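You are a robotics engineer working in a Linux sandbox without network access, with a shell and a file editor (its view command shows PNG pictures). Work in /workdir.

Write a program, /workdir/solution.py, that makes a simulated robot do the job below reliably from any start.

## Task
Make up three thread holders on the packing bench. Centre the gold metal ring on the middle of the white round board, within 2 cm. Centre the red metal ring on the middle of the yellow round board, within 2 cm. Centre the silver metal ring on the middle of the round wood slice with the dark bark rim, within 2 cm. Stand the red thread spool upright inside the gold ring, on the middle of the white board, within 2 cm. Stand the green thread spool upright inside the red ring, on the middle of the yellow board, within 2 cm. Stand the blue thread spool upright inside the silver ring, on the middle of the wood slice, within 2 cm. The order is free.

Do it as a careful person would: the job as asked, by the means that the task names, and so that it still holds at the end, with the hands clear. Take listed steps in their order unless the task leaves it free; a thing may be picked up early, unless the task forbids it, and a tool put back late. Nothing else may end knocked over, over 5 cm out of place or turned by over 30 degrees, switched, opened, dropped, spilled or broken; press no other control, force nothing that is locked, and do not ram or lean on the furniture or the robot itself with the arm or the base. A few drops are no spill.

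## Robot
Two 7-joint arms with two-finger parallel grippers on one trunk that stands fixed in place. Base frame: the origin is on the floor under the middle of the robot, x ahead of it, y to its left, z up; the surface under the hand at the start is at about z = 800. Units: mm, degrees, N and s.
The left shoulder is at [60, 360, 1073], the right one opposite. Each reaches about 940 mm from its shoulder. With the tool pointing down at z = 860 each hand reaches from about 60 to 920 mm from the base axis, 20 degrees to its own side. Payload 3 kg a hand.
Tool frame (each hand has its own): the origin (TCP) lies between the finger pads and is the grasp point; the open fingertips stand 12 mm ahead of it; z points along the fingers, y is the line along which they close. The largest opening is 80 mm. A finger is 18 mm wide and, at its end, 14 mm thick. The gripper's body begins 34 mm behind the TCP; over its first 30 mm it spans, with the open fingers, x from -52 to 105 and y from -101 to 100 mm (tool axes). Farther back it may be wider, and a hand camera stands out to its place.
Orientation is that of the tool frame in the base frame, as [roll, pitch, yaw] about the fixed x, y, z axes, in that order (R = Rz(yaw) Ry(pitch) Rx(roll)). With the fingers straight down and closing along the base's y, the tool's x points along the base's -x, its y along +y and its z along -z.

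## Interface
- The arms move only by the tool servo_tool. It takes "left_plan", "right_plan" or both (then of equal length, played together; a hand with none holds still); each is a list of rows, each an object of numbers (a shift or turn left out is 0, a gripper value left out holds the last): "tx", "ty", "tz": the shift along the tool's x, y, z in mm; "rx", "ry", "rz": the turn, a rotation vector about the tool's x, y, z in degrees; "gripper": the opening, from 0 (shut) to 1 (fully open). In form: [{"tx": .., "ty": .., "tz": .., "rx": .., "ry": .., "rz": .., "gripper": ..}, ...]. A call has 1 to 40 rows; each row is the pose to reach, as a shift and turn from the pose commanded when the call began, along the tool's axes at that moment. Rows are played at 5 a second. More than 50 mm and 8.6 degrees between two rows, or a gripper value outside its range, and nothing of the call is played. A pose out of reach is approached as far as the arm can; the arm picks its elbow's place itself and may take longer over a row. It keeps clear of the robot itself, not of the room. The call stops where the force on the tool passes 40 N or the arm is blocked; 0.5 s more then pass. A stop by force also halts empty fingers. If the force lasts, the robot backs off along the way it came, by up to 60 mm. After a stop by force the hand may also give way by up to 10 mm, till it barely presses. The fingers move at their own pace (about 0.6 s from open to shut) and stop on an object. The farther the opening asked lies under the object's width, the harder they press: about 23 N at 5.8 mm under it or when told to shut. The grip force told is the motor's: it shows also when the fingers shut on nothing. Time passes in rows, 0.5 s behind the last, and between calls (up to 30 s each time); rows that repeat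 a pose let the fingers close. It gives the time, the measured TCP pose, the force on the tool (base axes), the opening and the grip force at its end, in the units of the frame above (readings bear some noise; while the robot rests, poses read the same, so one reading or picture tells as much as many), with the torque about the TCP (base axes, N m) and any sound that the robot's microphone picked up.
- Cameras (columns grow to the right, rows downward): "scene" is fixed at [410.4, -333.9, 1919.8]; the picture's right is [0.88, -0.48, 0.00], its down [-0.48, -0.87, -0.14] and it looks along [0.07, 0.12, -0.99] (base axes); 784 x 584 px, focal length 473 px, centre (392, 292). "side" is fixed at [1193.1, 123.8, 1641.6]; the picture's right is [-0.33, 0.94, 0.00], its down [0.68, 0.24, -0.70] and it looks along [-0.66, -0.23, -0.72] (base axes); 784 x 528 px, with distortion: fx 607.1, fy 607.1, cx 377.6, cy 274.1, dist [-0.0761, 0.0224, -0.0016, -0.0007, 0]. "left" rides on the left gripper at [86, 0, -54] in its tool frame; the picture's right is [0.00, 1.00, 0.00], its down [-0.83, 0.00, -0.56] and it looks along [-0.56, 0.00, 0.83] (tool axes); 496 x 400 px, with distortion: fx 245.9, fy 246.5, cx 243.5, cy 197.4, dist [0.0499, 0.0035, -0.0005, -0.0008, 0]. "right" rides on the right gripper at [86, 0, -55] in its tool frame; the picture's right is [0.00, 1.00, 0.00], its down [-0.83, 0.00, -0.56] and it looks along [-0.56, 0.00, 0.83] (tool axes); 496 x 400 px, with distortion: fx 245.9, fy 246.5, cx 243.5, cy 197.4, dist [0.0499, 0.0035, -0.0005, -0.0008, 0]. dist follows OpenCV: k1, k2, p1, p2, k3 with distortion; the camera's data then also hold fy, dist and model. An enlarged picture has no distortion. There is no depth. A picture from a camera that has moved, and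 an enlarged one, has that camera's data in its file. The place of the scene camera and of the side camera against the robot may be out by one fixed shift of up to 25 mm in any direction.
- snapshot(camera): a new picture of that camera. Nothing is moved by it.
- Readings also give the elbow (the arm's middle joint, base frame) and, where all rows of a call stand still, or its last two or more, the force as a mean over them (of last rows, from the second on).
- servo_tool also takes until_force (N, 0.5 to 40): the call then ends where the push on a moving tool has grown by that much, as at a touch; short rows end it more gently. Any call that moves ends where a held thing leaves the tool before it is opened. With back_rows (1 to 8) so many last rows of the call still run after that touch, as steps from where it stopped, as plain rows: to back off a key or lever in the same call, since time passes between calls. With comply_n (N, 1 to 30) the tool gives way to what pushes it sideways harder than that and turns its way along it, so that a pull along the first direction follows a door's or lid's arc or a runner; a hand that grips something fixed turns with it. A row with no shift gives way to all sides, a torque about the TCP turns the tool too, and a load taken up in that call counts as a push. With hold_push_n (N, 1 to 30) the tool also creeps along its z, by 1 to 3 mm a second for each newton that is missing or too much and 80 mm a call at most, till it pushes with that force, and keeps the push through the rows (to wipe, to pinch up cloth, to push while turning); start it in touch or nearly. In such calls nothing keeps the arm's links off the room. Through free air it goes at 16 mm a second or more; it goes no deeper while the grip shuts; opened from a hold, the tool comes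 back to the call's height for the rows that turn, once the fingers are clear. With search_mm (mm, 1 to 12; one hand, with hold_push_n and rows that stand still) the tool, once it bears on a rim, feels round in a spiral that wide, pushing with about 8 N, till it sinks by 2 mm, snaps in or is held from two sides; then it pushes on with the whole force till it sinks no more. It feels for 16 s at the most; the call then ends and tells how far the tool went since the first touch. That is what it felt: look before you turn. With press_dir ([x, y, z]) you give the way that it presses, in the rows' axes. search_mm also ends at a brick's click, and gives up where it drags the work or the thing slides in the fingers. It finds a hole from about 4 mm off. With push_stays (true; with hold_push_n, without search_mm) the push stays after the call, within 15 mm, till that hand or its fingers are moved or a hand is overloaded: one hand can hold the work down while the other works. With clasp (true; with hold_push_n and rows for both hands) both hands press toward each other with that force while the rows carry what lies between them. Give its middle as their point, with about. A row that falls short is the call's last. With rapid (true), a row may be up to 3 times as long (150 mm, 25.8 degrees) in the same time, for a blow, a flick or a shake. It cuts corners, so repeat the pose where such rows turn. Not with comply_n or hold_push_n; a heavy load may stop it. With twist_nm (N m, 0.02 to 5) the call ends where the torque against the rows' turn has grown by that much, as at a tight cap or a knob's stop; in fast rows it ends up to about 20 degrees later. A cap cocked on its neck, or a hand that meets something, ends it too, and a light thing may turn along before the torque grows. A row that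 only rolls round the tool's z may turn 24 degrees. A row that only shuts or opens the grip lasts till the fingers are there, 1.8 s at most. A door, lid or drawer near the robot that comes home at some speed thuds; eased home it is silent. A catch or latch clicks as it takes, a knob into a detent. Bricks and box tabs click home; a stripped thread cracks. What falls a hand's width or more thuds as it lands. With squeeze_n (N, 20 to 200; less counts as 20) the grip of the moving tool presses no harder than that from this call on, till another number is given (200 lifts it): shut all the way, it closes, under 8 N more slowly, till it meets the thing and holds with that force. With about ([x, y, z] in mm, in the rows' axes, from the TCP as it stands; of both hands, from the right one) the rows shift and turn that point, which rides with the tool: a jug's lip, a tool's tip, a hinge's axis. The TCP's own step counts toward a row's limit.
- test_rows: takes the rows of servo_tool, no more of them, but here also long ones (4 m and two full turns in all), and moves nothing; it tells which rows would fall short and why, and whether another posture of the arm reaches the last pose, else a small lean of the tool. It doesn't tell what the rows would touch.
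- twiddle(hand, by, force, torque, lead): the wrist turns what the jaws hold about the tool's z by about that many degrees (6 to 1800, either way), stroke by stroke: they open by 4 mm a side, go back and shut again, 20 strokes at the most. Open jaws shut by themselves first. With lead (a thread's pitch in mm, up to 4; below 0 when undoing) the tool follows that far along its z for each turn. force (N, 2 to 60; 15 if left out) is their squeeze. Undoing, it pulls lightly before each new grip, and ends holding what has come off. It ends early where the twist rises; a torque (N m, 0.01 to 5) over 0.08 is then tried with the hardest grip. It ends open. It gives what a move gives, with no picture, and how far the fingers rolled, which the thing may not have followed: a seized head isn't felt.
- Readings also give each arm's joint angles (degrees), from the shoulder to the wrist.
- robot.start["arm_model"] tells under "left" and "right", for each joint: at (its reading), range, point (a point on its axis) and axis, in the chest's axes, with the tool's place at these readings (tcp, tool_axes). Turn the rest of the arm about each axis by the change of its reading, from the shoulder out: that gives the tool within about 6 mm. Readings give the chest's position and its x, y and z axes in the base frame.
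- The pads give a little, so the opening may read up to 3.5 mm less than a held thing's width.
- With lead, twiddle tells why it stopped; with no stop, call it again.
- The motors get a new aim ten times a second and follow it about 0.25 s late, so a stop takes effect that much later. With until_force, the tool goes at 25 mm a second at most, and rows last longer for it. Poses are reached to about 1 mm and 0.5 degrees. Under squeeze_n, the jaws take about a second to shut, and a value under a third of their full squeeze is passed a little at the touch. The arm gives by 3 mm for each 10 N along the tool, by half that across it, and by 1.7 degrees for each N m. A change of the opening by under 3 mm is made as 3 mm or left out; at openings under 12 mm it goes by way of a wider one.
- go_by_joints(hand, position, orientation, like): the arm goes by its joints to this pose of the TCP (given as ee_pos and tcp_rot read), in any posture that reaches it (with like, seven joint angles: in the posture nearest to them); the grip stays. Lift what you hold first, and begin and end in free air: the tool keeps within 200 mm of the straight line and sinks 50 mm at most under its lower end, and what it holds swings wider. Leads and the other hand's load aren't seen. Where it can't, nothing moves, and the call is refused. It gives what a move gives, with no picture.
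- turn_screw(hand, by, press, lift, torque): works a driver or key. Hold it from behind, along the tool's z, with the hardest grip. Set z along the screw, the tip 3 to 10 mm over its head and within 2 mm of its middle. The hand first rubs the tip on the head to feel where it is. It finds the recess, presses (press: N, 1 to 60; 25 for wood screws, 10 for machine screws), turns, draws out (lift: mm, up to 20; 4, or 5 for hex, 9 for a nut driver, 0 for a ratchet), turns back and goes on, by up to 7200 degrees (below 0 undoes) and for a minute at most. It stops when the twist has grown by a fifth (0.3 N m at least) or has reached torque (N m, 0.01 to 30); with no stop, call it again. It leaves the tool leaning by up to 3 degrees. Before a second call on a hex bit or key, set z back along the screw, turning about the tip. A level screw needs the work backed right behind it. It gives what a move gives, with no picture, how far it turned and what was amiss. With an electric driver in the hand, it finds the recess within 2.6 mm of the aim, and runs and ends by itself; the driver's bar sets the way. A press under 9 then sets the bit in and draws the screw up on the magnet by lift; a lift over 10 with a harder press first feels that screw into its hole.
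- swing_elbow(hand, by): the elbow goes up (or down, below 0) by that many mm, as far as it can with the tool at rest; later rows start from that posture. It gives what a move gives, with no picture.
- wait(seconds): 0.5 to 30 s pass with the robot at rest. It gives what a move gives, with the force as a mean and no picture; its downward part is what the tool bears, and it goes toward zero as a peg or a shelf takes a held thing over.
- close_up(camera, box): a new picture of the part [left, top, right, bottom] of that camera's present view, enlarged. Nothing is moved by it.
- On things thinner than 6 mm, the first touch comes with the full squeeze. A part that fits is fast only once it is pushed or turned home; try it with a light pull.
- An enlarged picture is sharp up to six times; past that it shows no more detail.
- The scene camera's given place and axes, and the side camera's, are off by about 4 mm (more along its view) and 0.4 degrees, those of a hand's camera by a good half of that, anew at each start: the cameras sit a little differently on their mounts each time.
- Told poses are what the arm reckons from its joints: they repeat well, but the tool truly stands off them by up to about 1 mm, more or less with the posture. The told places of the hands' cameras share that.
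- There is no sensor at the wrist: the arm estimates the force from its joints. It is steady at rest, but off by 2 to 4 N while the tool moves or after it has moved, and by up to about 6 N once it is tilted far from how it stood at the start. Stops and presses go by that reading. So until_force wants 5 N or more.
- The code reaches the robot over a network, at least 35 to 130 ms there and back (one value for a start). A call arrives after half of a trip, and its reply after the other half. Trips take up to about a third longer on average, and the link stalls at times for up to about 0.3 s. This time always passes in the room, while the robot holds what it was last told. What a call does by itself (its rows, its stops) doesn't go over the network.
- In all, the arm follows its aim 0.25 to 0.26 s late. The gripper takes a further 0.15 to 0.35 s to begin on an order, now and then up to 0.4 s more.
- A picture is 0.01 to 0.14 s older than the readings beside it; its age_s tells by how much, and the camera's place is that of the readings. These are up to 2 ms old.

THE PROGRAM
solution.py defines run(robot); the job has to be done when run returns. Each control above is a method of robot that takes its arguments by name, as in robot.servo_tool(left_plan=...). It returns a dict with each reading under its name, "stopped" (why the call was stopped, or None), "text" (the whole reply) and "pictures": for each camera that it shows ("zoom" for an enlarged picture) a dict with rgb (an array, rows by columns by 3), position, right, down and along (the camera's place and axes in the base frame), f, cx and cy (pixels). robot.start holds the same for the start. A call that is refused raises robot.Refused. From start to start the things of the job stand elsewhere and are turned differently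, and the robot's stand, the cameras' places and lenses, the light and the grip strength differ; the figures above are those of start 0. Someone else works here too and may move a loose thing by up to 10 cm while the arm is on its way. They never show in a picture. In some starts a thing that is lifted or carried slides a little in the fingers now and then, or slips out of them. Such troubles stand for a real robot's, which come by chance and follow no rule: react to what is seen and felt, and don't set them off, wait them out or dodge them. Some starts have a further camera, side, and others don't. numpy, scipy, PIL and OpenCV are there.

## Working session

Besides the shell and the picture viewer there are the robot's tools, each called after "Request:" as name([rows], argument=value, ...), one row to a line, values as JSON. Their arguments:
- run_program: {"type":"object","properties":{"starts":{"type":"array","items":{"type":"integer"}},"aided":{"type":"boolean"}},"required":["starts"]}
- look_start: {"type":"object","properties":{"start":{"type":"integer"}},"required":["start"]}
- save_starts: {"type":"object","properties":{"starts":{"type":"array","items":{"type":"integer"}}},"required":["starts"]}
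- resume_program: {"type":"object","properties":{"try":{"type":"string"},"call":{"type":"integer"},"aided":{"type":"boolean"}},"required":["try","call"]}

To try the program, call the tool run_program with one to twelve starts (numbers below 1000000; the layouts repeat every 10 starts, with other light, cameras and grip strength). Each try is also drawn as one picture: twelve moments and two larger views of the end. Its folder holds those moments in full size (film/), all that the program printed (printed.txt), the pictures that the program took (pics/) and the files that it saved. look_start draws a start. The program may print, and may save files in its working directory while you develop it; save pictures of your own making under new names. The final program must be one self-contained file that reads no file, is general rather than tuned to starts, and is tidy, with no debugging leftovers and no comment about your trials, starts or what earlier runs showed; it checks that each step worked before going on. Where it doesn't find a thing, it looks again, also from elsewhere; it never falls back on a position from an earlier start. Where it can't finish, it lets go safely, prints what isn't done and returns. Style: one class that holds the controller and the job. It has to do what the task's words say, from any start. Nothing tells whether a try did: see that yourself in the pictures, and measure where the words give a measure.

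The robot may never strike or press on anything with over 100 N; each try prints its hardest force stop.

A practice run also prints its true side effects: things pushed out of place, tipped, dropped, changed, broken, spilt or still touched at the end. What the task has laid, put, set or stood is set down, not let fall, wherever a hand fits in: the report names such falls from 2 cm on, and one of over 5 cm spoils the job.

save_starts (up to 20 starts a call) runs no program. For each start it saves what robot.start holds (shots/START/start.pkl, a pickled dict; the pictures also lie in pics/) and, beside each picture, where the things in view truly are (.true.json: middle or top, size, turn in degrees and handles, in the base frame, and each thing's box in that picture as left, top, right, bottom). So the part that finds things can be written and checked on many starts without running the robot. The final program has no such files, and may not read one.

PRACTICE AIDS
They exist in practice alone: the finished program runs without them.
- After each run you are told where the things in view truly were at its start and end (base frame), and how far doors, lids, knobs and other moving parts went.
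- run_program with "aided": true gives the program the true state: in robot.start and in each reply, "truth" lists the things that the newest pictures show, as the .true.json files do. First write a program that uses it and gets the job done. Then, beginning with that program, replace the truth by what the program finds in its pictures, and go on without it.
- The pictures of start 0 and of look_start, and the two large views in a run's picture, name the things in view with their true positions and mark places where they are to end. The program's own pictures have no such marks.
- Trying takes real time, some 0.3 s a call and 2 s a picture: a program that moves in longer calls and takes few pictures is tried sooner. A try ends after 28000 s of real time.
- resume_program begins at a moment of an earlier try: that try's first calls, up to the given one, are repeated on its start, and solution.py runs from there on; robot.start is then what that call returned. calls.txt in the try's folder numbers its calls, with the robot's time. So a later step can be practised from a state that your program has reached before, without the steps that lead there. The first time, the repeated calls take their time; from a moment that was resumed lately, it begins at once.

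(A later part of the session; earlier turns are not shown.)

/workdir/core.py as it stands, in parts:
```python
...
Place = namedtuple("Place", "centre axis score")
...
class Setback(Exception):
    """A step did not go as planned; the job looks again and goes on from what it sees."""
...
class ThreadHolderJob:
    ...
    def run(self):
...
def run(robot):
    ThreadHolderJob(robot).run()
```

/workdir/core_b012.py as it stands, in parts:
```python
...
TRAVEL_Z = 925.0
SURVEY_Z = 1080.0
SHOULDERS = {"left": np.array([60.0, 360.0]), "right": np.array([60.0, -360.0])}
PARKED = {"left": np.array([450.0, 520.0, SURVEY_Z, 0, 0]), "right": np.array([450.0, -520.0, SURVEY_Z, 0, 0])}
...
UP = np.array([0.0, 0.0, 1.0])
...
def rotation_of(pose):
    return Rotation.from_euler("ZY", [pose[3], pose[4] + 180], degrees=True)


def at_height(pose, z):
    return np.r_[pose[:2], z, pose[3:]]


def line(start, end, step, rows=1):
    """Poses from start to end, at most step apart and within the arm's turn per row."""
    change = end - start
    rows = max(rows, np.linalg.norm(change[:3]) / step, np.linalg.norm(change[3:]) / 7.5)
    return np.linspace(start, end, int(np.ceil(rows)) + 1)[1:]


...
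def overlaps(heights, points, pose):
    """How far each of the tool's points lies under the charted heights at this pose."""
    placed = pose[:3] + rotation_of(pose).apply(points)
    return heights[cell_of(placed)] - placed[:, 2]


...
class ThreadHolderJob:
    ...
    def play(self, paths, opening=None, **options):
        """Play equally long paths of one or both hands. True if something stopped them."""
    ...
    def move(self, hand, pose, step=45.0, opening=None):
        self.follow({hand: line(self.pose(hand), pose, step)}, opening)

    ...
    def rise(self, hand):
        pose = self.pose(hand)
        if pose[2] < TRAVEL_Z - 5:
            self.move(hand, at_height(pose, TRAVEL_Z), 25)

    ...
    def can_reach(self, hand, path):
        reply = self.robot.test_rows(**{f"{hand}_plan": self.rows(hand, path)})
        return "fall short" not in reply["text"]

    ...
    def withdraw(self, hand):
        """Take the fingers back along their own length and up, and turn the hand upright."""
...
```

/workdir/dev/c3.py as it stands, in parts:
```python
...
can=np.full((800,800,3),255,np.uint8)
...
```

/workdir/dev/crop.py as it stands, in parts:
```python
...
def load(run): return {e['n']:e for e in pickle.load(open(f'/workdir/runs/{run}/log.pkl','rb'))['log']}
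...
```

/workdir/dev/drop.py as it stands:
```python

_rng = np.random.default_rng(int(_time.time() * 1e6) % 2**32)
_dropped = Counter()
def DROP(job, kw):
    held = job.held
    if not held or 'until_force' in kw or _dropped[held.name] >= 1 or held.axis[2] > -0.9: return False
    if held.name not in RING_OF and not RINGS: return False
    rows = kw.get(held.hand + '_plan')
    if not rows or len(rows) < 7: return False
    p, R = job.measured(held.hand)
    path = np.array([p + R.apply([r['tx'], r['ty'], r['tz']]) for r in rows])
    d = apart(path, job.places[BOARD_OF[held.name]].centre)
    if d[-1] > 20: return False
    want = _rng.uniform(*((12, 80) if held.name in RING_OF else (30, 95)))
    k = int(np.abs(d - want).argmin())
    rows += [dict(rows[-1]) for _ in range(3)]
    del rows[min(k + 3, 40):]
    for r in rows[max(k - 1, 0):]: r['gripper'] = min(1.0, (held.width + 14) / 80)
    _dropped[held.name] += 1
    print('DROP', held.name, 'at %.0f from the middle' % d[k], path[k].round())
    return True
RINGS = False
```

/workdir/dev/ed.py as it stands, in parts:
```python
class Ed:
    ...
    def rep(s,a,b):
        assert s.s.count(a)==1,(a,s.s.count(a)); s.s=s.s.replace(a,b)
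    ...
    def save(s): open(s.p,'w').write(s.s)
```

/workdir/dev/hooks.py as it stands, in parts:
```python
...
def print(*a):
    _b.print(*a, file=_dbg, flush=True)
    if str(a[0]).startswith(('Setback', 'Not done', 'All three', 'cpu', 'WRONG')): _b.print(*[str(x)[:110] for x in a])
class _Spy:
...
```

```bash
cd /workdir && grep -n "round board" runs/012_start41/dbg.txt; sed -n 40,135p runs/012_start41/dbg.txt | cut -c1-220
```

```text
71:      TRUE MOVED round board [695.0, -70.0, 804.0] -> [696.0, -75.0, 804.0] tilt 0
103:      TRUE MOVED round board [696.0, -75.0, 804.0] -> [699.0, -79.0, 804.0] tilt 0
  #37 t=46.3 r[13] [ 695.  -140.9  849.1] w53.4 Fz-1.0 stopped in row 8 (right hand): the held thing left the tool; the commanded  
      TRUE wire coil [676.0, -191.0, 808.0] -> [688.0, -173.0, 808.0] tilt 0 FAR
Setback: the gold ring slipped out of the fingers
RECOVER
  #38 t=47.7 r[4] [ 695.1 -140.8  925.1] w0.0 Fz-1.8  
  #39 t=51.2 l[11] [ 539.2   61.9 1079.9] w80.0 Fz-0.7 r[11] [ 540.1 -578.7 1078.7] w80.0 Fz-0.7  
  #42 t=54.1 l[6] [ 540.3  266.7 1081.3] w80.0 Fz-0.2 r[6] [ 539.4 -343.  1080.5] w80.0 Fz-0.3  
  #45 t=56.2 l[6] [ 539.2  481.3 1079.5] w80.0 Fz1.6 r[6] [ 541.3  -98.2 1080.1] w80.0 Fz-0.4  
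    survey edge [500. 500. 500. 500. 500.]
      red spool [744.5 120.5 821. ] s0.73
      green spool [572.4 357.6 821. ] s0.77
      blue spool [ 698. -351.  821.] s0.77
      yellow spool [687.9 390.1 821. ] s0.68
      red ring [643.6 251.6 808. ] s0.81
      silver ring [ 710.3 -567.9  808. ] s0.79
      white board [693.4 -70.9 804. ] s0.91
      yellow board [615.7 109.9 804. ] s0.94
      wood slice [ 568.6 -298.9  806. ] s0.78
      gold ring [ 685.  -173.1  808. ] s0.75
ADVANCE gold ring
    plan_grasp (array([ 685., -173.,  820.,   20.,    0.]), 63.4)
    plan_grasp (array([ 685., -173.,  820.,   20.,    0.]), 63.4)
  #48 t=59.3 l[3] [ 450.   521.1 1080.7] w80.0 Fz0.1  
  #49 t=60.9 r[5] [ 684.6 -172.4  925.8] w80.0 Fz0.0  
    look #50 gold ring [ 686.9 -173.2  808. ] s0.85
    plan_grasp (array([ 687., -173.,  820.,   20.,    0.]), 63.4)
  #51 t=63.1 r[3] [ 687.2 -172.5  859.8] w80.0 Fz0.2  
    look #52 gold ring [ 687.6 -173.   808. ] s0.88
  #53 t=64.1 r[1] [ 687.2 -172.6  859.7] w80.0 Fz0.6  
  #54 t=66.3 r[8] [ 687.8 -173.8  820.5] w79.6 Fz0.5  
  #56 t=68.0 r[3] [ 687.7 -173.9  820.5] w63.2 Fz0.0  
      TRUE MOVED round board [695.0, -70.0, 804.0] -> [696.0, -75.0, 804.0] tilt 0
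  #57 t=69.7 r[11] [ 695.  -140.4  849.7] w27.7 Fz1.0 stopped in row 6 (right hand): the held thing left the tool; the commanded  
      TRUE wire coil [688.0, -173.0, 808.0] -> [683.0, -171.0, 808.0] tilt 0 FAR
Setback: the gold ring slipped out of the fingers
RECOVER
  #58 t=71.0 r[4] [ 695.  -140.8  924.6] w0.0 Fz-1.1  
  #59 t=74.6 l[11] [ 540.    60.8 1080.2] w80.0 Fz-0.3 r[11] [ 541.5 -578.8 1079.8] w79.6 Fz-1.0  
  #62 t=77.5 l[6] [ 540.7  268.4 1079.6] w80.0 Fz0.4 r[6] [ 538.7 -341.4 1080. ] w79.6 Fz-0.8  
  #65 t=80.3 l[6] [ 541.   480.9 1079.8] w80.0 Fz0.1 r[6] [ 539.4 -100.6 1080.1] w79.6 Fz0.0  
    survey edge [500. 500. 500. 500. 500.]
      red spool [744.5 119.9 821. ] s0.74
      green spool [572.4 357.8 821. ] s0.74
      blue spool [ 698.6 -351.2  821. ] s0.77
      yellow spool [688.9 390.2 821. ] s0.68
      red ring [643.6 251.6 808. ] s0.81
      silver ring [ 710.3 -567.9  808. ] s0.78
      white board [694.7 -75.2 804. ] s0.91
      yellow board [615.7 109.9 804. ] s0.94
      wood slice [ 568.6 -298.8  806. ] s0.78
      gold ring [ 680.3 -171.9  808. ] s0.75
ADVANCE gold ring
    plan_grasp (array([ 680., -172.,  820.,   20.,    0.]), 63.4)
    plan_grasp (array([ 680., -172.,  820.,   20.,    0.]), 63.4)
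  #68 t=82.2 l[3] [ 449.2  519.3 1078.9] w80.0 Fz0.9  
  #69 t=84.8 r[5] [ 679.9 -170.7  924.2] w79.6 Fz0.1  
    look #70 gold ring [ 681.9 -171.3  808. ] s0.86
    plan_grasp (array([ 682., -171.,  820.,   20.,    0.]), 63.4)
  #71 t=86.3 r[3] [ 681.6 -171.4  860.2] w79.6 Fz-1.0  
    look #72 gold ring [ 682.1 -171.8  808. ] s0.88
  #73 t=87.3 r[1] [ 683.1 -172.   860.1] w79.6 Fz-1.5  
  #74 t=89.7 r[9] [ 681.9 -171.5  820.2] w79.6 Fz2.2  
  #76 t=91.6 r[3] [ 681.4 -171.6  820.4] w63.2 Fz3.5  
      TRUE MOVED round board [696.0, -75.0, 804.0] -> [699.0, -79.0, 804.0] tilt 0
  #77 t=94.4 r[11] [696.7 -73.5 849.2] w63.2 Fz-2.4  
      TRUE wire coil [683.0, -171.0, 808.0] -> [697.0, -72.0, 836.0] tilt 0 in-hand [-0.8  1.3 13.2]
    measure_held (array([-1.2,  0. , 12.4]), array([-0., -0., -1.]))
    aim #78 white board [699.1 -78.7 804. ] s0.95
  #79 t=95.7 r[1] [697.1 -79.1 848.8] w63.2 Fz-1.1  
      TRUE wire coil [697.0, -72.0, 836.0] -> [697.0, -78.0, 836.0] tilt 0 in-hand [-0.3  1.1 12.8]
  #80 t=98.3 r[12] [698.  -79.4 828.7] w63.2 Fz0.4 stopped in row 10 (right hand): the force on the tool changed by as much as 
      TRUE wire coil [697.0, -78.0, 836.0] -> [698.0, -78.0, 816.0] tilt 1 in-hand [-0.6  1.2 12.7]
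  #81 t=99.7 r[6] [698.2 -78.5 828.4] w63.2 Fz0.1 stopped in row 4 (right hand): the force on the tool changed by as much as  
  #82 t=100.9 r[3] [698.2 -78.5 828.4] w80.0 Fz-0.1  
  #83 t=102.3 r[4] [697.1 -80.1 925.1] w80.0 Fz-0.6  
    look #84 gold ring [697.4 -78.  816. ] s0.79, white board [698.2 -79.  804. ] s0.96
ADVANCE red ring
    plan_grasp (array([644., 252., 816.,   0.,   0.]), 63.4)
    plan_grasp (array([644., 252., 816.,   0.,   0.]), 63.4)
  #85 t=105.6 r[12] [ 448.5 -517.6 1079.4] w80.0 Fz0.0  
  #86 t=108.7 l[9] [643.1 253.1 925.9] w80.0 Fz2.1  
    look #87 red ring [644.5 252.4 808. ] s0.85
    plan_grasp (array([644., 252., 816.,   0.,   0.]), 63.4)
  #88 t=111.0 l[3] [644.2 251.  856.1] w80.0 Fz1.7  
    look #89 red ring [645.2 252.4 808. ] s0.89
  #90 t=112.0 l[1] [644.9 252.4 856.1] w80.0 Fz1.3  
  #91 t=114.4 l[9] [646.1 252.6 815.3] w80.0 Fz1.9  
  #93 t=116.6 l[3] [646.1 252.7 815.3] w63.6 Fz1.6  
  #94 t=120.3 l[15] [616.3 110.1 844.8] w63.6 Fz-1.9  
      TRUE wire coil [646.0, 252.0, 808.0] -> [616.0, 109.0, 837.0] tilt 0 in-hand [ 0.3 -1.1  7.8]
    measure_held (array([-0.3, -0. ,  7.3]), array([ 0., -0., -1.]))
    aim #95 yellow board [616.4 110.4 804. ] s0.96
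  #96 t=121.5 l[1] [616.2 110.2 844.8] w63.6 Fz-2.0  
  #97 t=124.2 l[12] [616.4 109.7 823.3] w63.6 Fz1.0 stopped in row 11 (left hand): the force on the tool changed by as much as  
      TRUE wire coil [616.0, 109.0, 837.0] -> [616.0, 109.0, 816.0] tilt 0 in-hand [ 0.4 -0.7  7.3]
  #98 t=125.6 l[6] [616.4 110.  823.3] w63.6 Fz1.1 stopped in row 4 (left hand): the force on the tool changed by as much as w 
```

```bash
cd /workdir && sed -n 18,41p runs/012_start41/dbg.txt | cut -c1-220; for f in runs/01[012]_start*/dbg.txt; do python3 - "$f" <<'E'
import sys,re
L=open(sys.argv[1]).read().split('\n')
cur=None;g=None;drop=False
for i,l in enumerate(L):
    if l.startswith('ADVANCE'): 
        cur=l[8:];drop=False
    if l.startswith('DROP'): drop=True
    m=re.search(r'plan_grasp \(array\(\[(.*)\]\)',l)
    if m: g=[float(x) for x in m.group(1).split(',')]
    if cur and 'ring' in cur and g and ('slipped' in l or l.strip().startswith('aim')) and not drop:
        if 'slipped' in l or g[2]>817: print(sys.argv[1][5:16],cur,g,'SLIP' if 'slipped' in l else 'ok')
        cur=None
E
done
```

```text
  #13 t=18.7 l[6] [641.9 176.8 925.5] w80.0 Fz-0.2  
  #15 t=20.2 l[4] [642.2 324.9 925.2] w80.0 Fz2.2  
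  #17 t=22.3 l[7] [641.6 251.5 923.8] w80.0 Fz0.5  
    calibrate [ 2.3 -0.4  0.1]
  #19 t=24.9 l[9] [ 451.9  520.7 1078.8] w80.0 Fz0.2  
  #20 t=28.3 r[10] [ 672.9 -193.6  926.4] w80.0 Fz-0.3  
  #22 t=31.1 r[7] [ 672.6 -265.   924.4] w80.0 Fz-0.6  
  #24 t=32.6 r[4] [ 672.6 -115.4  924.4] w80.0 Fz-0.7  
  #26 t=34.7 r[7] [ 672.  -189.9  925.7] w80.0 Fz0.9  
    calibrate [-1.3  1.2  2.9]
ADVANCE gold ring
    plan_grasp (array([ 672., -191.,  816.,   20.,    0.]), 63.4)
    plan_grasp (array([ 672., -191.,  816.,   20.,    0.]), 63.4)
  #28 t=36.4 r[4] [ 672.7 -190.8  924.5] w80.0 Fz0.3  
    look #29 gold ring [ 675.3 -191.2  808. ] s0.87
    plan_grasp (array([ 675., -191.,  820.,    0.,    0.]), 63.4)
  #30 t=38.0 r[3] [ 675.4 -191.4  925.8] w80.0 Fz-0.3  
  #31 t=39.2 r[3] [ 675.4 -190.6  859.1] w80.0 Fz0.1  
    look #32 gold ring [ 676.  -191.2  808. ] s0.86
  #33 t=40.1 r[1] [ 675.5 -192.1  860.2] w80.0 Fz0.0  
  #34 t=42.5 r[9] [ 676.5 -190.5  820.2] w80.0 Fz1.5  
  #36 t=44.4 r[3] [ 676.6 -190.9  820.3] w63.2 Fz1.0  
  #37 t=46.3 r[13] [ 695.  -140.9  849.1] w53.4 Fz-1.0 stopped in row 8 (right hand): the held thing left the tool; the commanded  
      TRUE wire coil [676.0, -191.0, 808.0] -> [688.0, -173.0, 808.0] tilt 0 FAR
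012_start41 gold ring [675.0, -191.0, 820.0, 0.0, 0.0] SLIP
012_start41 gold ring [687.0, -173.0, 820.0, 20.0, 0.0] SLIP
012_start41 gold ring [682.0, -171.0, 820.0, 20.0, 0.0] ok
012_start42 gold ring [618.0, -170.0, 816.0, 0.0, 0.0] SLIP
012_start45 gold ring [589.0, -206.0, 816.0, 0.0, 0.0] SLIP
```

```bash
cd /workdir && cat dev/ed.py && python3 - <<'E'
import sys; sys.path.insert(0,'dev')
from ed import Ed
e=Ed()
e.rep('''            pose = np.r_[centre + low * UP, yaw, 0]
            pose[2] += np.clip(overlaps(known, points, pose).max() + 2, 0, high - low)
''','''            pose = np.r_[centre + low * UP, yaw, 0]
            lift = np.clip(overlaps(known, points, pose).max() + 2, 0, high - low)
            pose[2] += lift
''')
e.rep('''choices.append((crowding + 0.1 * abs(yaw) + width, Grasp''','''choices.append((crowding + 5 * lift + 0.1 * abs(yaw) + width, Grasp''')
e.rep('''def at_height(pose, z):
    return np.r_[pose[:2], z, pose[3:]]
''','''def at_height(pose, z):
    return np.r_[pose[:2], z, pose[3:]]


def backed_off(pose):
    """The pose with the fingers drawn back along their own length, and a little higher."""
    return pose + np.r_[rotation_of(pose).apply([0, 0, -35]) + 10 * UP, 0, 0]
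''')
e.rep('''        """Take the fingers back along their own length and up, and turn the hand upright."""
        pose = self.pose(hand)
        if abs(pose[4]) > 10:
            back = rotation_of(pose).apply([0, 0, -35]) + 10 * UP
            self.move(hand, pose + np.r_[back, 0, 0], 10)
        self.rise(hand)
''','''        """Lift the hand and turn it upright; a leaning one first backs off as far as it can."""
        pose = self.pose(hand)
        if abs(pose[4]) > 10 and pose[2] < TRAVEL_Z - 5:
            self.play({hand: line(pose, backed_off(pose), 10)})
        self.rise(hand)
''')
e.rep('''                if self.can_reach(hand, [at_height(grasp, TRAVEL_Z), grasp, at_height(stand, stand[2] + 40), stand]):
''','''                path = [at_height(grasp, TRAVEL_Z), grasp, at_height(stand, stand[2] + 40), stand, backed_off(stand)]
                if self.can_reach(hand, path):
''')
e.rep('''    def check_grip(self, paths):''','''    def unwind(self, hand):
        """If one of an arm's joints is at its end, take the arm back to its first posture."""
        ends = np.array(self.robot.start["arm_model"][hand]["range"]).T
        if np.abs(ends - self.reading[f"{hand}_joint angles"]).min() < 3:
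            self.play({hand: line(self.pose(hand), at_height(self.pose(hand), SURVEY_Z), 25)})
            self.reading.update(self.robot.go_by_joints(
                hand=hand, position=PARKED[hand][:3].tolist(), orientation=[180, 0, 180],
                like=list(self.robot.start[f"{hand}_joint angles"])))

    def check_grip(self, paths):''')
e.rep('''        for hand in SHOULDERS:
            self.withdraw(hand)

    # The job''','''        for hand in SHOULDERS:
            with suppress(Setback):
                self.withdraw(hand)
            self.unwind(hand)

    # The job''')
e.save()
E
python3 - <<'E'
import pickle
s=pickle.load(open('/workdir/shots/0/start.pkl','rb'))
print([ (k,type(v).__name__) for k,v in s.items()])
print(s['left_joint angles'])
E
```

```text
class Ed:
    def __init__(s,p='/workdir/core.py'): s.p=p; s.s=open(p).read()
    def rep(s,a,b):
        assert s.s.count(a)==1,(a,s.s.count(a)); s.s=s.s.replace(a,b)
    def span(s,a,b,new):
        assert s.s.count(a)==1,(a,s.s.count(a)); i=s.s.index(a); j=s.s.index(b,i+1); s.s=s.s[:i]+new+s.s[j:]
    def save(s): open(s.p,'w').write(s.s)
[('stopped', 'NoneType'), ('text', 'str'), ('t', 'float'), ('left_ee_pos', 'list'), ('left_tcp_rot', 'list'), ('left_ft_force', 'list'), ('left_torque', 'list'), ('left_grip_width', 'float'), ('left_grip_force', 'float'), ('left_joint angles', 'list'), ('left_elbow', 'list'), ('right_ee_pos', 'list'), ('right_tcp_rot', 'list'), ('right_ft_force', 'list'), ('right_torque', 'list'), ('right_grip_width', 'float'), ('right_grip_force', 'float'), ('right_joint angles', 'list'), ('right_elbow', 'list'), ('chest position', 'list'), ('chest axes', 'list'), ('pictures', 'dict'), ('arm_model', 'dict')]
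[5.8, 5.5, 2.1, 118.6, -0.2, 56.1, 8.0]
```

```bash
cd /workdir && python3 - <<'E'
import pickle
s=pickle.load(open('/workdir/shots/0/start.pkl','rb'))
am={h:{'range':s['arm_model'][h]['range']} for h in ('left','right')}
open('/workdir/dev/h_unwind.py','w').write(f'''
def HOOK(job):
    st = job.robot.start
    print('Setback(test) has arm_model', 'arm_model' in st)
    st['arm_model'] = {am!r}
    st['left_joint angles'] = {s['left_joint angles']!r}
    st['right_joint angles'] = {s['right_joint angles']!r}
    job.last_known['blue spool'] = Place(np.array([606., -336, 860]), UP, 1.0)
    job.run()
''')
E
cat core.py dev/hooks.py dev/h_unwind.py > solution.py
```

```text
(no output)
```

Request:
resume_program(try="012_start41", call=211, aided=true)

```text
start 41: the program ran to its end; ended at 443 s after 90 calls; force stops 0; side effects: none; picture: runs/014_start41/film.png
truly, at the start (base frame, mm): wire coil middle [676.0, -191.0, 808.0], turned 0.0 degrees; round board middle [695.0, -70.0, 804.0], turned -5.0 degrees; wire coil middle [646.0, 252.0, 808.0], turned -57.0 degrees; round board middle [618.0, 110.0, 804.0], turned -31.0 degrees; wire coil middle [711.0, -568.0, 808.0], turned -68.0 degrees; wood slice middle [570.0, -299.0, 806.0], turned -18.0 degrees; thread spool middle [746.0, 121.0, 821.0], turned 126.0 degrees; thread spool middle [574.0, 357.0, 821.0], turned 19.0 degrees; thread spool middle [700.0, -351.0, 821.0], turned -72.0 degrees; leather tag middle [820.0, 165.0, 802.0], turned -90.0 degrees; leather tag middle [820.0, 100.0, 802.0], turned -90.0 degrees; thread spool middle [690.0, 390.0, 821.0], turned 90.0 degrees; badge front middle [810.0, 290.0, 803.0], turned 90.0 degrees; rubber stamp middle [810.0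, -235.0, 835.0], turned -90.0 degrees; ink pad middle [810.0, -340.0, 807.0], turned 90.0 degrees; badge back middle [810.0, 360.0, 803.0], turned 90.0 degrees
truly, at the end (base frame, mm): wire coil middle [698.0, -78.0, 816.0], turned 0.0 degrees; round board middle [699.0, -79.0, 804.0], turned -3.0 degrees; wire coil middle [616.0, 108.0, 816.0], turned -56.0 degrees; round board middle [618.0, 110.0, 804.0], turned -31.0 degrees; wire coil middle [570.0, -298.0, 820.0], turned -67.0 degrees; wood slice middle [570.0, -299.0, 806.0], turned -18.0 degrees; thread spool middle [697.0, -78.0, 829.0], turned 114.0 degrees; thread spool middle [615.0, 109.0, 829.0], turned 19.0 degrees; thread spool middle [570.0, -297.0, 833.0], turned -45.0 degrees; thread spool middle [690.0, 390.0, 821.0], turned 90.0 degrees; paint pot middle [810.0, 510.0, 818.0], turned 90.0 degrees; glue stick middle [810.0, -650.0, 844.0], turned -90.0 degrees
Setback(test) has arm_model True
All three thread holders are made up.
cpu 16 real 185
```

```bash
cd /workdir && head -20 runs/014_start41/dbg.txt | cut -c1-200; head -8 runs/014_start41/calls.txt; grep -c go_by runs/014_start41/calls.txt; cat >> dev/h_unwind.py <<'E'
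def HOOK(job):
    st = job.robot.start
    st['left_joint angles'] = [5.8, 5.5, 2.1, 118.6, -0.2, 56.1, 8.0]
    pose = job.pose('left')
    job.play({'left': line(pose, backed_off(pose), 10)})
    print('Setback(test)', job.reading['left_joint angles'])
    job.unwind('left')
    print('Setback(test)', job.reading['left_joint angles'], job.pose('left'))
E
cat core.py dev/hooks.py dev/h_unwind.py > solution.py
```

```text
Setback(test) has arm_model True
RECOVER
  #1 t=304.9 l[5] [602.3 -26.3 850.9] w48.8 Fz0.5  
  #2 t=306.3 l[3] [602.7 -26.4 925.4] w48.8 Fz2.9  
  #3 t=308.1 l[6] [601.  -12.9 924.8] w48.8 Fz0.2  
  #4 t=312.3 l[14] [ 539.2   60.4 1079.7] w80.0 Fz0.7 r[14] [ 539.7 -578.9 1079.8] w80.0 Fz-0.8  
  #7 t=314.3 l[6] [ 539.7  269.5 1080.6] w80.0 Fz-0.1 r[6] [ 539.9 -339.8 1081. ] w80.0 Fz-1.0  
  #10 t=317.1 l[6] [ 540.1  480.3 1080.5] w80.0 Fz2.9 r[6] [ 540.1 -100.4 1080.4] w80.0 Fz0.0  
    survey edge [500. 500. 500. 500. 500.]
      red spool [598.4 -14.8 821. ] s0.68
      green spool [616.3 108.4 821. ] s0.76
      blue spool [ 614.  -370.6  814.8] s0.74 axis [ 0.45 -0.89 -0.  ]
      yellow spool [686.6 388.4 821. ] s0.68
      gold ring [699.8 -79.9 808. ] s0.55
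      red ring [617.  108.5 808. ] s0.80
      silver ring [ 573.1 -295.8  808. ] s0.85
      white board [696.3 -79.7 804. ] s0.89
      yellow board [614.2 108.4 804. ] s0.92
      wood slice [ 569.6 -298.5  806. ] s0.70
  #13 t=330.6 r[10] [ 450.7 -521.2 1080.1] w80.0 Fz-0.6  
1 2.0 s servo_tool
2 2.1 s snapshot
3 2.2 s snapshot
4 4.1 s servo_tool
5 4.2 s snapshot
6 4.3 s snapshot
7 6.1 s servo_tool
8 6.2 s snapshot
0
```

Request:
resume_program(try="012_start41", call=211, aided=true)

```text
start 41: the program ran to its end; ended at 312 s after 3 calls; force stops 0; side effects: thread spool tipped; thread spool was dropped, not set down; picture: runs/015_start41/film.png
truly, at the start (base frame, mm): wire coil middle [676.0, -191.0, 808.0], turned 0.0 degrees; round board middle [695.0, -70.0, 804.0], turned -5.0 degrees; wire coil middle [646.0, 252.0, 808.0], turned -57.0 degrees; round board middle [618.0, 110.0, 804.0], turned -31.0 degrees; wire coil middle [711.0, -568.0, 808.0], turned -68.0 degrees; wood slice middle [570.0, -299.0, 806.0], turned -18.0 degrees; thread spool middle [746.0, 121.0, 821.0], turned 126.0 degrees; thread spool middle [574.0, 357.0, 821.0], turned 19.0 degrees; thread spool middle [700.0, -351.0, 821.0], turned -72.0 degrees; leather tag middle [820.0, 165.0, 802.0], turned -90.0 degrees; leather tag middle [820.0, 100.0, 802.0], turned -90.0 degrees; thread spool middle [690.0, 390.0, 821.0], turned 90.0 degrees; badge front middle [810.0, 290.0, 803.0], turned 90.0 degrees; rubber stamp middle [810.0, -235.0, 835.0], turned -90.0 degrees; ink pad middle [810.0, -340.0, 807.0], turned 90.0 degrees; badge back middle [810.0, 360.0, 803.0], turned 90.0 degrees
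truly, at the end (base frame, mm): wire coil middle [698.0, -78.0, 816.0], turned 0.0 degrees; round board middle [699.0, -79.0, 804.0], turned -3.0 degrees; wire coil middle [616.0, 108.0, 816.0], turned -56.0 degrees; round board middle [618.0, 110.0, 804.0], turned -31.0 degrees; wire coil middle [570.0, -298.0, 820.0], turned -67.0 degrees; wood slice middle [570.0, -299.0, 806.0], turned -18.0 degrees; thread spool middle [600.0, -13.0, 821.0], turned 115.0 degrees; thread spool middle [615.0, 109.0, 829.0], turned 19.0 degrees; thread spool middle [617.0, -371.0, 814.0], turned 27.0 degrees; thread spool middle [690.0, 390.0, 821.0], turned 90.0 degrees; paint pot middle [810.0, 510.0, 818.0], turned 90.0 degrees
Setback(test) [71.3, 98.6, -100.5, 47.2, 67.6, 115.9, 119.1]
Setback(test) [-11.1, -22.6, -10.4, 140.5, -4.4, 62.0, -18.6] [ 450.4         519.8        1080.            0.00017453    0.10000015]
cpu 1 real 8
```

```bash
cd /workdir && (cat core.py dev/hooks.py dev/drop.py; echo "RINGS = True") > solution.py && sed -i "s/startswith(('Setback', 'Not done', 'All three', 'cpu', 'WRONG'))/startswith(('Not done', 'cpu'))/" solution.py
```

```text
(no output)
```

Request:
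run_program(starts=[48,49,50,51,52,53,54,55], aided=true)

```text
start 48: the program ran to its end; ended at 452 s after 313 calls; force stops 0; side effects: none; picture: runs/016_start48/film.png
truly, at the start (base frame, mm): wire coil middle [604.0, -245.0, 808.0], turned 42.0 degrees; round board middle [573.0, -74.0, 804.0], turned -114.0 degrees; wire coil middle [524.0, 285.0, 808.0], turned 93.0 degrees; round board middle [662.0, 87.0, 804.0], turned 3.0 degrees; wire coil middle [687.0, -541.0, 808.0], turned -135.0 degrees; wood slice middle [647.0, -370.0, 806.0], turned -67.0 degrees; thread spool middle [731.0, 182.0, 821.0], turned -81.0 degrees; thread spool middle [731.0, 275.0, 821.0], turned -79.0 degrees; thread spool middle [730.0, -119.0, 821.0], turned -27.0 degrees; thread spool middle [690.0, 340.0, 821.0], turned 90.0 degrees; rubber stamp middle [810.0, -285.0, 835.0], turned -90.0 degrees; badge front middle [810.0, 240.0, 803.0], turned 90.0 degrees; leather tag middle [820.0, 115.0, 802.0], turned -90.0 degrees; ink pad middle [810.0, -390.0, 807.0], turned 90.0 degrees; flat kit box middle [840.0, -140.0, 815.0], turned -90.0 degrees; leather tag middle [820.0, 50.0, 802.0], turned -90.0 degrees
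truly, at the end (base frame, mm): wire coil middle [569.0, -74.0, 816.0], turned 37.0 degrees; round board middle [571.0, -77.0, 804.0], turned -114.0 degrees; wire coil middle [659.0, 89.0, 816.0], turned 92.0 degrees; round board middle [662.0, 87.0, 804.0], turned 3.0 degrees; wire coil middle [648.0, -371.0, 820.0], turned -135.0 degrees; wood slice middle [647.0, -370.0, 806.0], turned -67.0 degrees; thread spool middle [568.0, -77.0, 829.0], turned -78.0 degrees; thread spool middle [658.0, 87.0, 829.0], turned -71.0 degrees; thread spool middle [648.0, -372.0, 833.0], turned -29.0 degrees; thread spool middle [690.0, 340.0, 821.0], turned 90.0 degrees
cpu 53 real 695

start 49: the program ran to its end; ended at 640 s after 453 calls; force stops 0; side effects: none; picture: runs/016_start49/film.png
truly, at the start (base frame, mm): wire coil middle [655.0, -100.0, 808.0], turned 95.0 degrees; round board middle [610.0, 33.0, 804.0], turned -20.0 degrees; wire coil middle [559.0, 493.0, 808.0], turned -150.0 degrees; round board middle [588.0, 231.0, 804.0], turned -163.0 degrees; wire coil middle [611.0, -481.0, 808.0], turned 129.0 degrees; wood slice middle [555.0, -225.0, 806.0], turned 139.0 degrees; thread spool middle [752.0, 135.0, 821.0], turned 178.0 degrees; thread spool middle [745.0, 369.0, 821.0], turned 122.0 degrees; thread spool middle [738.0, -181.0, 821.0], turned -142.0 degrees; thread spool middle [690.0, 440.0, 821.0], turned 90.0 degrees; badge front middle [810.0, 340.0, 803.0], turned 90.0 degrees; leather tag middle [820.0, 215.0, 802.0], turned -90.0 degrees; badge back middle [810.0, 410.0, 803.0], turned 90.0 degrees; leather tag middle [820.0, 150.0, 802.0], turned -90.0 degrees; badge back middle [810.0, 480.0, 803.0], turned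 90.0 degrees; rubber stamp middle [810.0, -185.0, 835.0], turned -90.0 degrees
truly, at the end (base frame, mm): wire coil middle [609.0, 32.0, 816.0], turned 95.0 degrees; round board middle [610.0, 32.0, 804.0], turned -20.0 degrees; wire coil middle [588.0, 227.0, 816.0], turned -150.0 degrees; round board middle [588.0, 231.0, 804.0], turned -163.0 degrees; wire coil middle [593.0, -272.0, 815.0], turned 124.0 degrees; wood slice middle [555.0, -225.0, 806.0], turned 139.0 degrees; thread spool middle [609.0, 32.0, 829.0], turned 169.0 degrees; thread spool middle [586.0, 228.0, 829.0], turned 120.0 degrees; thread spool middle [738.0, -181.0, 821.0], turned -142.0 degrees; thread spool middle [690.0, 440.0, 821.0], turned 90.0 degrees; glue stick middle [810.0, -600.0, 844.0], turned -90.0 degrees; paint pot middle [810.0, 560.0, 818.0], turned 90.0 degrees
Not done: silver ring, blue spool
cpu 116 real 905

start 50: the program ran to its end; ended at 396 s after 271 calls; force stops 0; side effects: none; picture: runs/016_start50/film.png
truly, at the start (base frame, mm): wire coil middle [626.0, -199.0, 808.0], turned -113.0 degrees; round board middle [594.0, 6.0, 804.0], turned 172.0 degrees; wire coil middle [641.0, 267.0, 808.0], turned 169.0 degrees; round board middle [704.0, 153.0, 804.0], turned 89.0 degrees; wire coil middle [548.0, -622.0, 808.0], turned 71.0 degrees; wood slice middle [594.0, -317.0, 806.0], turned 88.0 degrees; thread spool middle [708.0, 31.0, 821.0], turned -134.0 degrees; thread spool middle [591.0, 373.0, 821.0], turned 69.0 degrees; thread spool middle [701.0, -41.0, 821.0], turned 109.0 degrees; thread spool middle [690.0, 390.0, 821.0], turned 90.0 degrees; badge front middle [810.0, 290.0, 803.0], turned 90.0 degrees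; leather tag middle [820.0, 165.0, 802.0], turned -90.0 degrees; badge back middle [810.0, 360.0, 803.0], turned 90.0 degrees; leather tag middle [820.0, 100.0, 802.0], turned -90.0 degrees; rubber stamp middle [810.0, -235.0, 835.0], turned -90.0 degrees; ink pad middle [810.0, -340.0, 807.0], turned 90.0 degrees
truly, at the end (base frame, mm): wire coil middle [594.0, 5.0, 816.0], turned -113.0 degrees; round board middle [594.0, 6.0, 804.0], turned 172.0 degrees; wire coil middle [708.0, 152.0, 816.0], turned 169.0 degrees; round board middle [704.0, 153.0, 804.0], turned 89.0 degrees; wire coil middle [594.0, -312.0, 820.0], turned 71.0 degrees; wood slice middle [594.0, -316.0, 806.0], turned 88.0 degrees; thread spool middle [593.0, 3.0, 829.0], turned -133.0 degrees; thread spool middle [706.0, 150.0, 829.0], turned 72.0 degrees; thread spool middle [593.0, -313.0, 833.0], turned 108.0 degrees; thread spool middle [690.0, 390.0, 821.0], turned 90.0 degrees; glue stick middle [810.0, -650.0, 844.0], turned -90.0 degrees
cpu 41 real 561

start 51: the program ran to its end; ended at 557 s after 452 calls; force stops 0; side effects: round board was pushed out of place; picture: runs/016_start51/film.png
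truly, at the start (base frame, mm): wire coil middle [676.0, -191.0, 808.0], turned 0.0 degrees; round board middle [695.0, -70.0, 804.0], turned -5.0 degrees; wire coil middle [646.0, 252.0, 808.0], turned -57.0 degrees; round board middle [618.0, 110.0, 804.0], turned -31.0 degrees; wire coil middle [711.0, -568.0, 808.0], turned -68.0 degrees; wood slice middle [570.0, -299.0, 806.0], turned -18.0 degrees; thread spool middle [746.0, 121.0, 821.0], turned 126.0 degrees; thread spool middle [574.0, 357.0, 821.0], turned 19.0 degrees; thread spool middle [700.0, -351.0, 821.0], turned -72.0 degrees; leather tag middle [820.0, 100.0, 802.0], turned -90.0 degrees; leather tag middle [820.0, 165.0, 802.0], turned -90.0 degrees; badge front middle [810.0, 290.0, 803.0], turned 90.0 degrees; thread spool middle [690.0, 390.0, 821.0], turned 90.0 degrees; flat kit box middle [840.0, -90.0, 815.0], turned -90.0 degrees; badge back middle [810.0, 360.0, 803.0], turned 90.0 degrees
truly, at the end (base frame, mm): wire coil middle [686.0, -123.0, 816.0], turned 2.0 degrees; round board middle [689.0, -123.0, 804.0], turned 0.0 degrees; wire coil middle [617.0, 110.0, 816.0], turned -56.0 degrees; round board middle [618.0, 110.0, 804.0], turned -31.0 degrees; wire coil middle [572.0, -300.0, 820.0], turned -68.0 degrees; wood slice middle [570.0, -299.0, 806.0], turned -18.0 degrees; thread spool middle [686.0, -122.0, 829.0], turned 36.0 degrees; thread spool middle [616.0, 110.0, 829.0], turned 20.0 degrees; thread spool middle [571.0, -300.0, 833.0], turned -40.0 degrees; thread spool middle [690.0, 390.0, 821.0], turned 90.0 degrees; paint pot middle [810.0, 510.0, 818.0], turned 90.0 degrees; glue stick middle [810.0, -650.0, 844.0], turned -90.0 degrees
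cpu 59 real 852

start 52: the program ran to its end; ended at 450 s after 297 calls; force stops 0; side effects: none; picture: runs/016_start52/film.png
truly, at the start (base frame, mm): wire coil middle [620.0, -172.0, 808.0], turned 73.0 degrees; round board middle [591.0, -34.0, 804.0], turned -54.0 degrees; wire coil middle [605.0, 381.0, 808.0], turned 159.0 degrees; round board middle [678.0, 141.0, 804.0], turned 109.0 degrees; wire coil middle [605.0, -465.0, 808.0], turned 168.0 degrees; wood slice middle [646.0, -347.0, 806.0], turned 107.0 degrees; thread spool middle [730.0, -139.0, 821.0], turned -174.0 degrees; thread spool middle [539.0, 287.0, 821.0], turned -161.0 degrees; thread spool middle [543.0, -158.0, 821.0], turned 133.0 degrees; rubber stamp middle [810.0, -235.0, 835.0], turned -90.0 degrees; ink pad middle [810.0, -340.0, 807.0], turned 90.0 degrees; thread spool middle [690.0, 390.0, 821.0], turned 90.0 degrees; wooden plaque middle [810.0, -450.0, 806.0], turned -90.0 degrees; rubber stamp middle [895.0, -235.0, 835.0], turned -90.0 degrees; acrylic bottle middle [920.0, -345.0, 849.0], turned -90.0 degrees; flat kit box middle [840.0, -90.0, 815.0], turned -90.0 degrees
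truly, at the end (base frame, mm): wire coil middle [590.0, -33.0, 816.0], turned 73.0 degrees; round board middle [589.0, -34.0, 804.0], turned -54.0 degrees; wire coil middle [677.0, 141.0, 816.0], turned 156.0 degrees; round board middle [678.0, 141.0, 804.0], turned 109.0 degrees; wire coil middle [647.0, -346.0, 820.0], turned 168.0 degrees; wood slice middle [646.0, -347.0, 806.0], turned 107.0 degrees; thread spool middle [588.0, -31.0, 829.0], turned -178.0 degrees; thread spool middle [676.0, 141.0, 829.0], turned -158.0 degrees; thread spool middle [648.0, -345.0, 833.0], turned 138.0 degrees; thread spool middle [690.0, 390.0, 821.0], turned 90.0 degrees; paint pot middle [810.0, 510.0, 818.0], turned 90.0 degrees; glue stick middle [810.0, -650.0, 844.0], turned -90.0 degrees
cpu 55 real 666

start 53: the program ran to its end; ended at 472 s after 322 calls; force stops 0; side effects: round board was pushed out of place; picture: runs/016_start53/film.png
truly, at the start (base frame, mm): wire coil middle [640.0, -246.0, 808.0], turned -113.0 degrees; round board middle [625.0, -100.0, 804.0], turned 90.0 degrees; wire coil middle [585.0, 329.0, 808.0], turned 72.0 degrees; round board middle [599.0, 62.0, 804.0], turned -142.0 degrees; wire coil middle [634.0, -643.0, 808.0], turned 169.0 degrees; wood slice middle [594.0, -368.0, 806.0], turned -35.0 degrees; thread spool middle [682.0, 232.0, 821.0], turned 174.0 degrees; thread spool middle [720.0, 138.0, 821.0], turned -147.0 degrees; thread spool middle [539.0, -192.0, 821.0], turned 105.0 degrees; thread spool middle [690.0, 340.0, 821.0], turned 90.0 degrees; badge front middle [810.0, 240.0, 803.0], turned 90.0 degrees; leather tag middle [820.0, 115.0, 802.0], turned -90.0 degrees; badge back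 middle [810.0, 310.0, 803.0], turned 90.0 degrees; leather tag middle [820.0, 50.0, 802.0], turned -90.0 degrees; rubber stamp middle [810.0, -285.0, 835.0], turned -90.0 degrees; badge back middle [810.0, 380.0, 803.0], turned 90.0 degrees
truly, at the end (base frame, mm): wire coil middle [659.0, -181.0, 816.0], turned -129.0 degrees; round board middle [659.0, -182.0, 804.0], turned 85.0 degrees; wire coil middle [598.0, 63.0, 816.0], turned 74.0 degrees; round board middle [599.0, 62.0, 804.0], turned -142.0 degrees; wire coil middle [595.0, -368.0, 820.0], turned 169.0 degrees; wood slice middle [594.0, -368.0, 806.0], turned -35.0 degrees; thread spool middle [657.0, -182.0, 829.0], turned 175.0 degrees; thread spool middle [600.0, 63.0, 829.0], turned -146.0 degrees; thread spool middle [598.0, -367.0, 833.0], turned 19.0 degrees; thread spool middle [690.0, 340.0, 821.0], turned 90.0 degrees; paint pot middle [810.0, 535.0, 818.0], turned 90.0 degrees
cpu 45 real 699

start 54: the program ran to its end; ended at 422 s after 290 calls; force stops 0; side effects: none; picture: runs/016_start54/film.png
truly, at the start (base frame, mm): wire coil middle [683.0, -206.0, 808.0], turned -89.0 degrees; round board middle [582.0, -56.0, 804.0], turned -92.0 degrees; wire coil middle [641.0, 472.0, 808.0], turned 145.0 degrees; round board middle [591.0, 94.0, 804.0], turned -172.0 degrees; wire coil middle [702.0, -579.0, 808.0], turned 19.0 degrees; wood slice middle [563.0, -237.0, 806.0], turned 60.0 degrees; thread spool middle [708.0, -139.0, 821.0], turned 91.0 degrees; thread spool middle [658.0, 341.0, 821.0], turned -100.0 degrees; thread spool middle [714.0, -313.0, 821.0], turned -142.0 degrees; thread spool middle [690.0, 390.0, 821.0], turned 90.0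 degrees; leather tag middle [820.0, 165.0, 802.0], turned -90.0 degrees; badge front middle [810.0, 290.0, 803.0], turned 90.0 degrees; leather tag middle [820.0, 100.0, 802.0], turned -90.0 degrees; badge back middle [810.0, 360.0, 803.0], turned 90.0 degrees; rubber stamp middle [810.0, -235.0, 835.0], turned -90.0 degrees; badge back middle [810.0, 430.0, 803.0], turned 90.0 degrees
truly, at the end (base frame, mm): wire coil middle [582.0, -53.0, 816.0], turned -94.0 degrees; round board middle [583.0, -55.0, 804.0], turned -92.0 degrees; wire coil middle [591.0, 94.0, 816.0], turned 145.0 degrees; round board middle [591.0, 94.0, 804.0], turned -172.0 degrees; wire coil middle [563.0, -237.0, 820.0], turned 17.0 degrees; wood slice middle [562.0, -237.0, 806.0], turned 60.0 degrees; thread spool middle [581.0, -53.0, 829.0], turned 91.0 degrees; thread spool middle [590.0, 92.0, 829.0], turned -99.0 degrees; thread spool middle [566.0, -237.0, 833.0], turned -145.0 degrees; thread spool middle [690.0, 390.0, 821.0], turned 90.0 degrees; paint pot middle [810.0, 510.0, 818.0], turned 90.0 degrees; glue stick middle [810.0, -650.0, 844.0], turned -90.0 degrees
cpu 52 real 633

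start 55: the program ran to its end; ended at 497 s after 345 calls; force stops 0; side effects: none; picture: runs/016_start55/film.png
truly, at the start (base frame, mm): wire coil middle [534.0, -122.0, 808.0], turned -123.0 degrees; round board middle [625.0, 0.0, 804.0], turned 90.0 degrees; wire coil middle [610.0, 395.0, 808.0], turned 70.0 degrees; round board middle [577.0, 191.0, 804.0], turned 148.0 degrees; wire coil middle [627.0, -612.0, 808.0], turned 91.0 degrees; wood slice middle [636.0, -490.0, 806.0], turned 68.0 degrees; thread spool middle [726.0, 252.0, 821.0], turned 71.0 degrees; thread spool middle [716.0, 328.0, 821.0], turned 65.0 degrees; thread spool middle [741.0, -209.0, 821.0], turned 41.0 degrees; thread spool middle [690.0, 440.0, 821.0], turned 90.0 degrees; leather tag middle [820.0, 150.0, 802.0], turned -90.0 degrees; leather tag middle [820.0, 215.0, 802.0], turned -90.0 degrees
truly, at the end (base frame, mm): wire coil middle [626.0, 2.0, 816.0], turned -122.0 degrees; round board middle [625.0, 0.0, 804.0], turned 90.0 degrees; wire coil middle [576.0, 191.0, 816.0], turned 66.0 degrees; round board middle [577.0, 191.0, 804.0], turned 148.0 degrees; wire coil middle [636.0, -490.0, 820.0], turned 91.0 degrees; wood slice middle [637.0, -490.0, 806.0], turned 68.0 degrees; thread spool middle [623.0, 2.0, 829.0], turned 165.0 degrees; thread spool middle [575.0, 192.0, 829.0], turned 65.0 degrees; thread spool middle [634.0, -489.0, 833.0], turned -35.0 degrees; thread spool middle [690.0, 440.0, 821.0], turned 90.0 degrees; glue stick middle [810.0, -600.0, 844.0], turned -90.0 degrees; paint pot middle [810.0, 560.0, 818.0], turned 90.0 degrees
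cpu 62 real 728
```

```bash
cd /workdir && grep -n "round board\|DROP\|Setback" runs/016_start53/dbg.txt | cut -c1-160; echo; grep -n "round board\|DROP\|Setback" runs/016_start51/dbg.txt | cut -c1-160; echo; grep -n "DROP\|Setback\|TRUE MOVED" runs/016_start49/dbg.txt | cut -c1-160
```

```text
39:DROP gold ring at 41 from the middle [ 625. -139.  845.]
42:      TRUE round board [625.0, -100.0, 804.0] -> [659.0, -182.0, 804.0] tilt 0 FAR
43:Setback: the gold ring slipped out of the fingers
96:DROP red ring at 54 from the middle [600. 118. 846.]
98:Setback: the red ring slipped out of the fingers
150:DROP silver ring at 83 from the middle [ 595. -448.  849.]
153:Setback: the silver ring slipped out of the fingers
230:DROP red spool at 42 from the middle [ 660. -138.  882.]
233:Setback: the red spool slipped out of the fingers
285:DROP green spool at 80 from the middle [661. 114. 875.]
288:Setback: the green spool slipped out of the fingers
341:DROP blue spool at 14 from the middle [ 595. -353.  886.]
344:Setback: the blue spool slipped out of the fingers
411:Setback: the blue spool met something on its way down

39:DROP gold ring at 53 from the middle [ 700. -121.  845.]
42:      TRUE round board [695.0, -70.0, 804.0] -> [688.0, -123.0, 804.0] tilt 0 FAR
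43:Setback: the gold ring slipped out of the fingers
95:DROP red ring at 77 from the middle [620. 188. 845.]
98:Setback: the red ring slipped out of the fingers
150:DROP silver ring at 67 from the middle [ 575. -365.  848.]
153:Setback: the silver ring slipped out of the fingers
230:DROP red spool at 40 from the middle [690. -82. 883.]
233:Setback: the red spool slipped out of the fingers
262:DROP green spool at 41 from the middle [620. 152. 882.]
265:Setback: the green spool slipped out of the fingers
317:DROP blue spool at 15 from the middle [ 584. -308.  886.]
320:Setback: the blue spool slipped out of the fingers
351:Setback: the right hand fell short of its aim

39:DROP gold ring at 79 from the middle [610. -50. 845.]
42:Setback: the gold ring slipped out of the fingers
95:DROP red ring at 41 from the middle [590. 271. 845.]
98:Setback: the red ring slipped out of the fingers
149:DROP silver ring at 40 from the middle [ 579. -256.  848.]
152:Setback: the silver ring slipped out of the fingers
180:Setback: the silver ring is not between the fingers
208:Setback: the silver ring is not between the fingers
236:Setback: the silver ring is not between the fingers
265:DROP red spool at 40 from the middle [641.  56. 884.]
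268:Setback: the red spool slipped out of the fingers
297:DROP green spool at 39 from the middle [616. 256. 882.]
300:Setback: the green spool slipped out of the fingers
398:Setback: the silver ring is not between the fingers
426:Setback: the silver ring is not between the fingers
454:Setback: the silver ring is not between the fingers
482:Setback: the silver ring is not between the fingers
510:Setback: the silver ring is not between the fingers
538:Setback: the silver ring is not between the fingers
566:Setback: the silver ring is not between the fingers
594:Setback: the silver ring is not between the fingers
622:Setback: the silver ring is not between the fingers
650:Setback: the silver ring is not between the fingers
```

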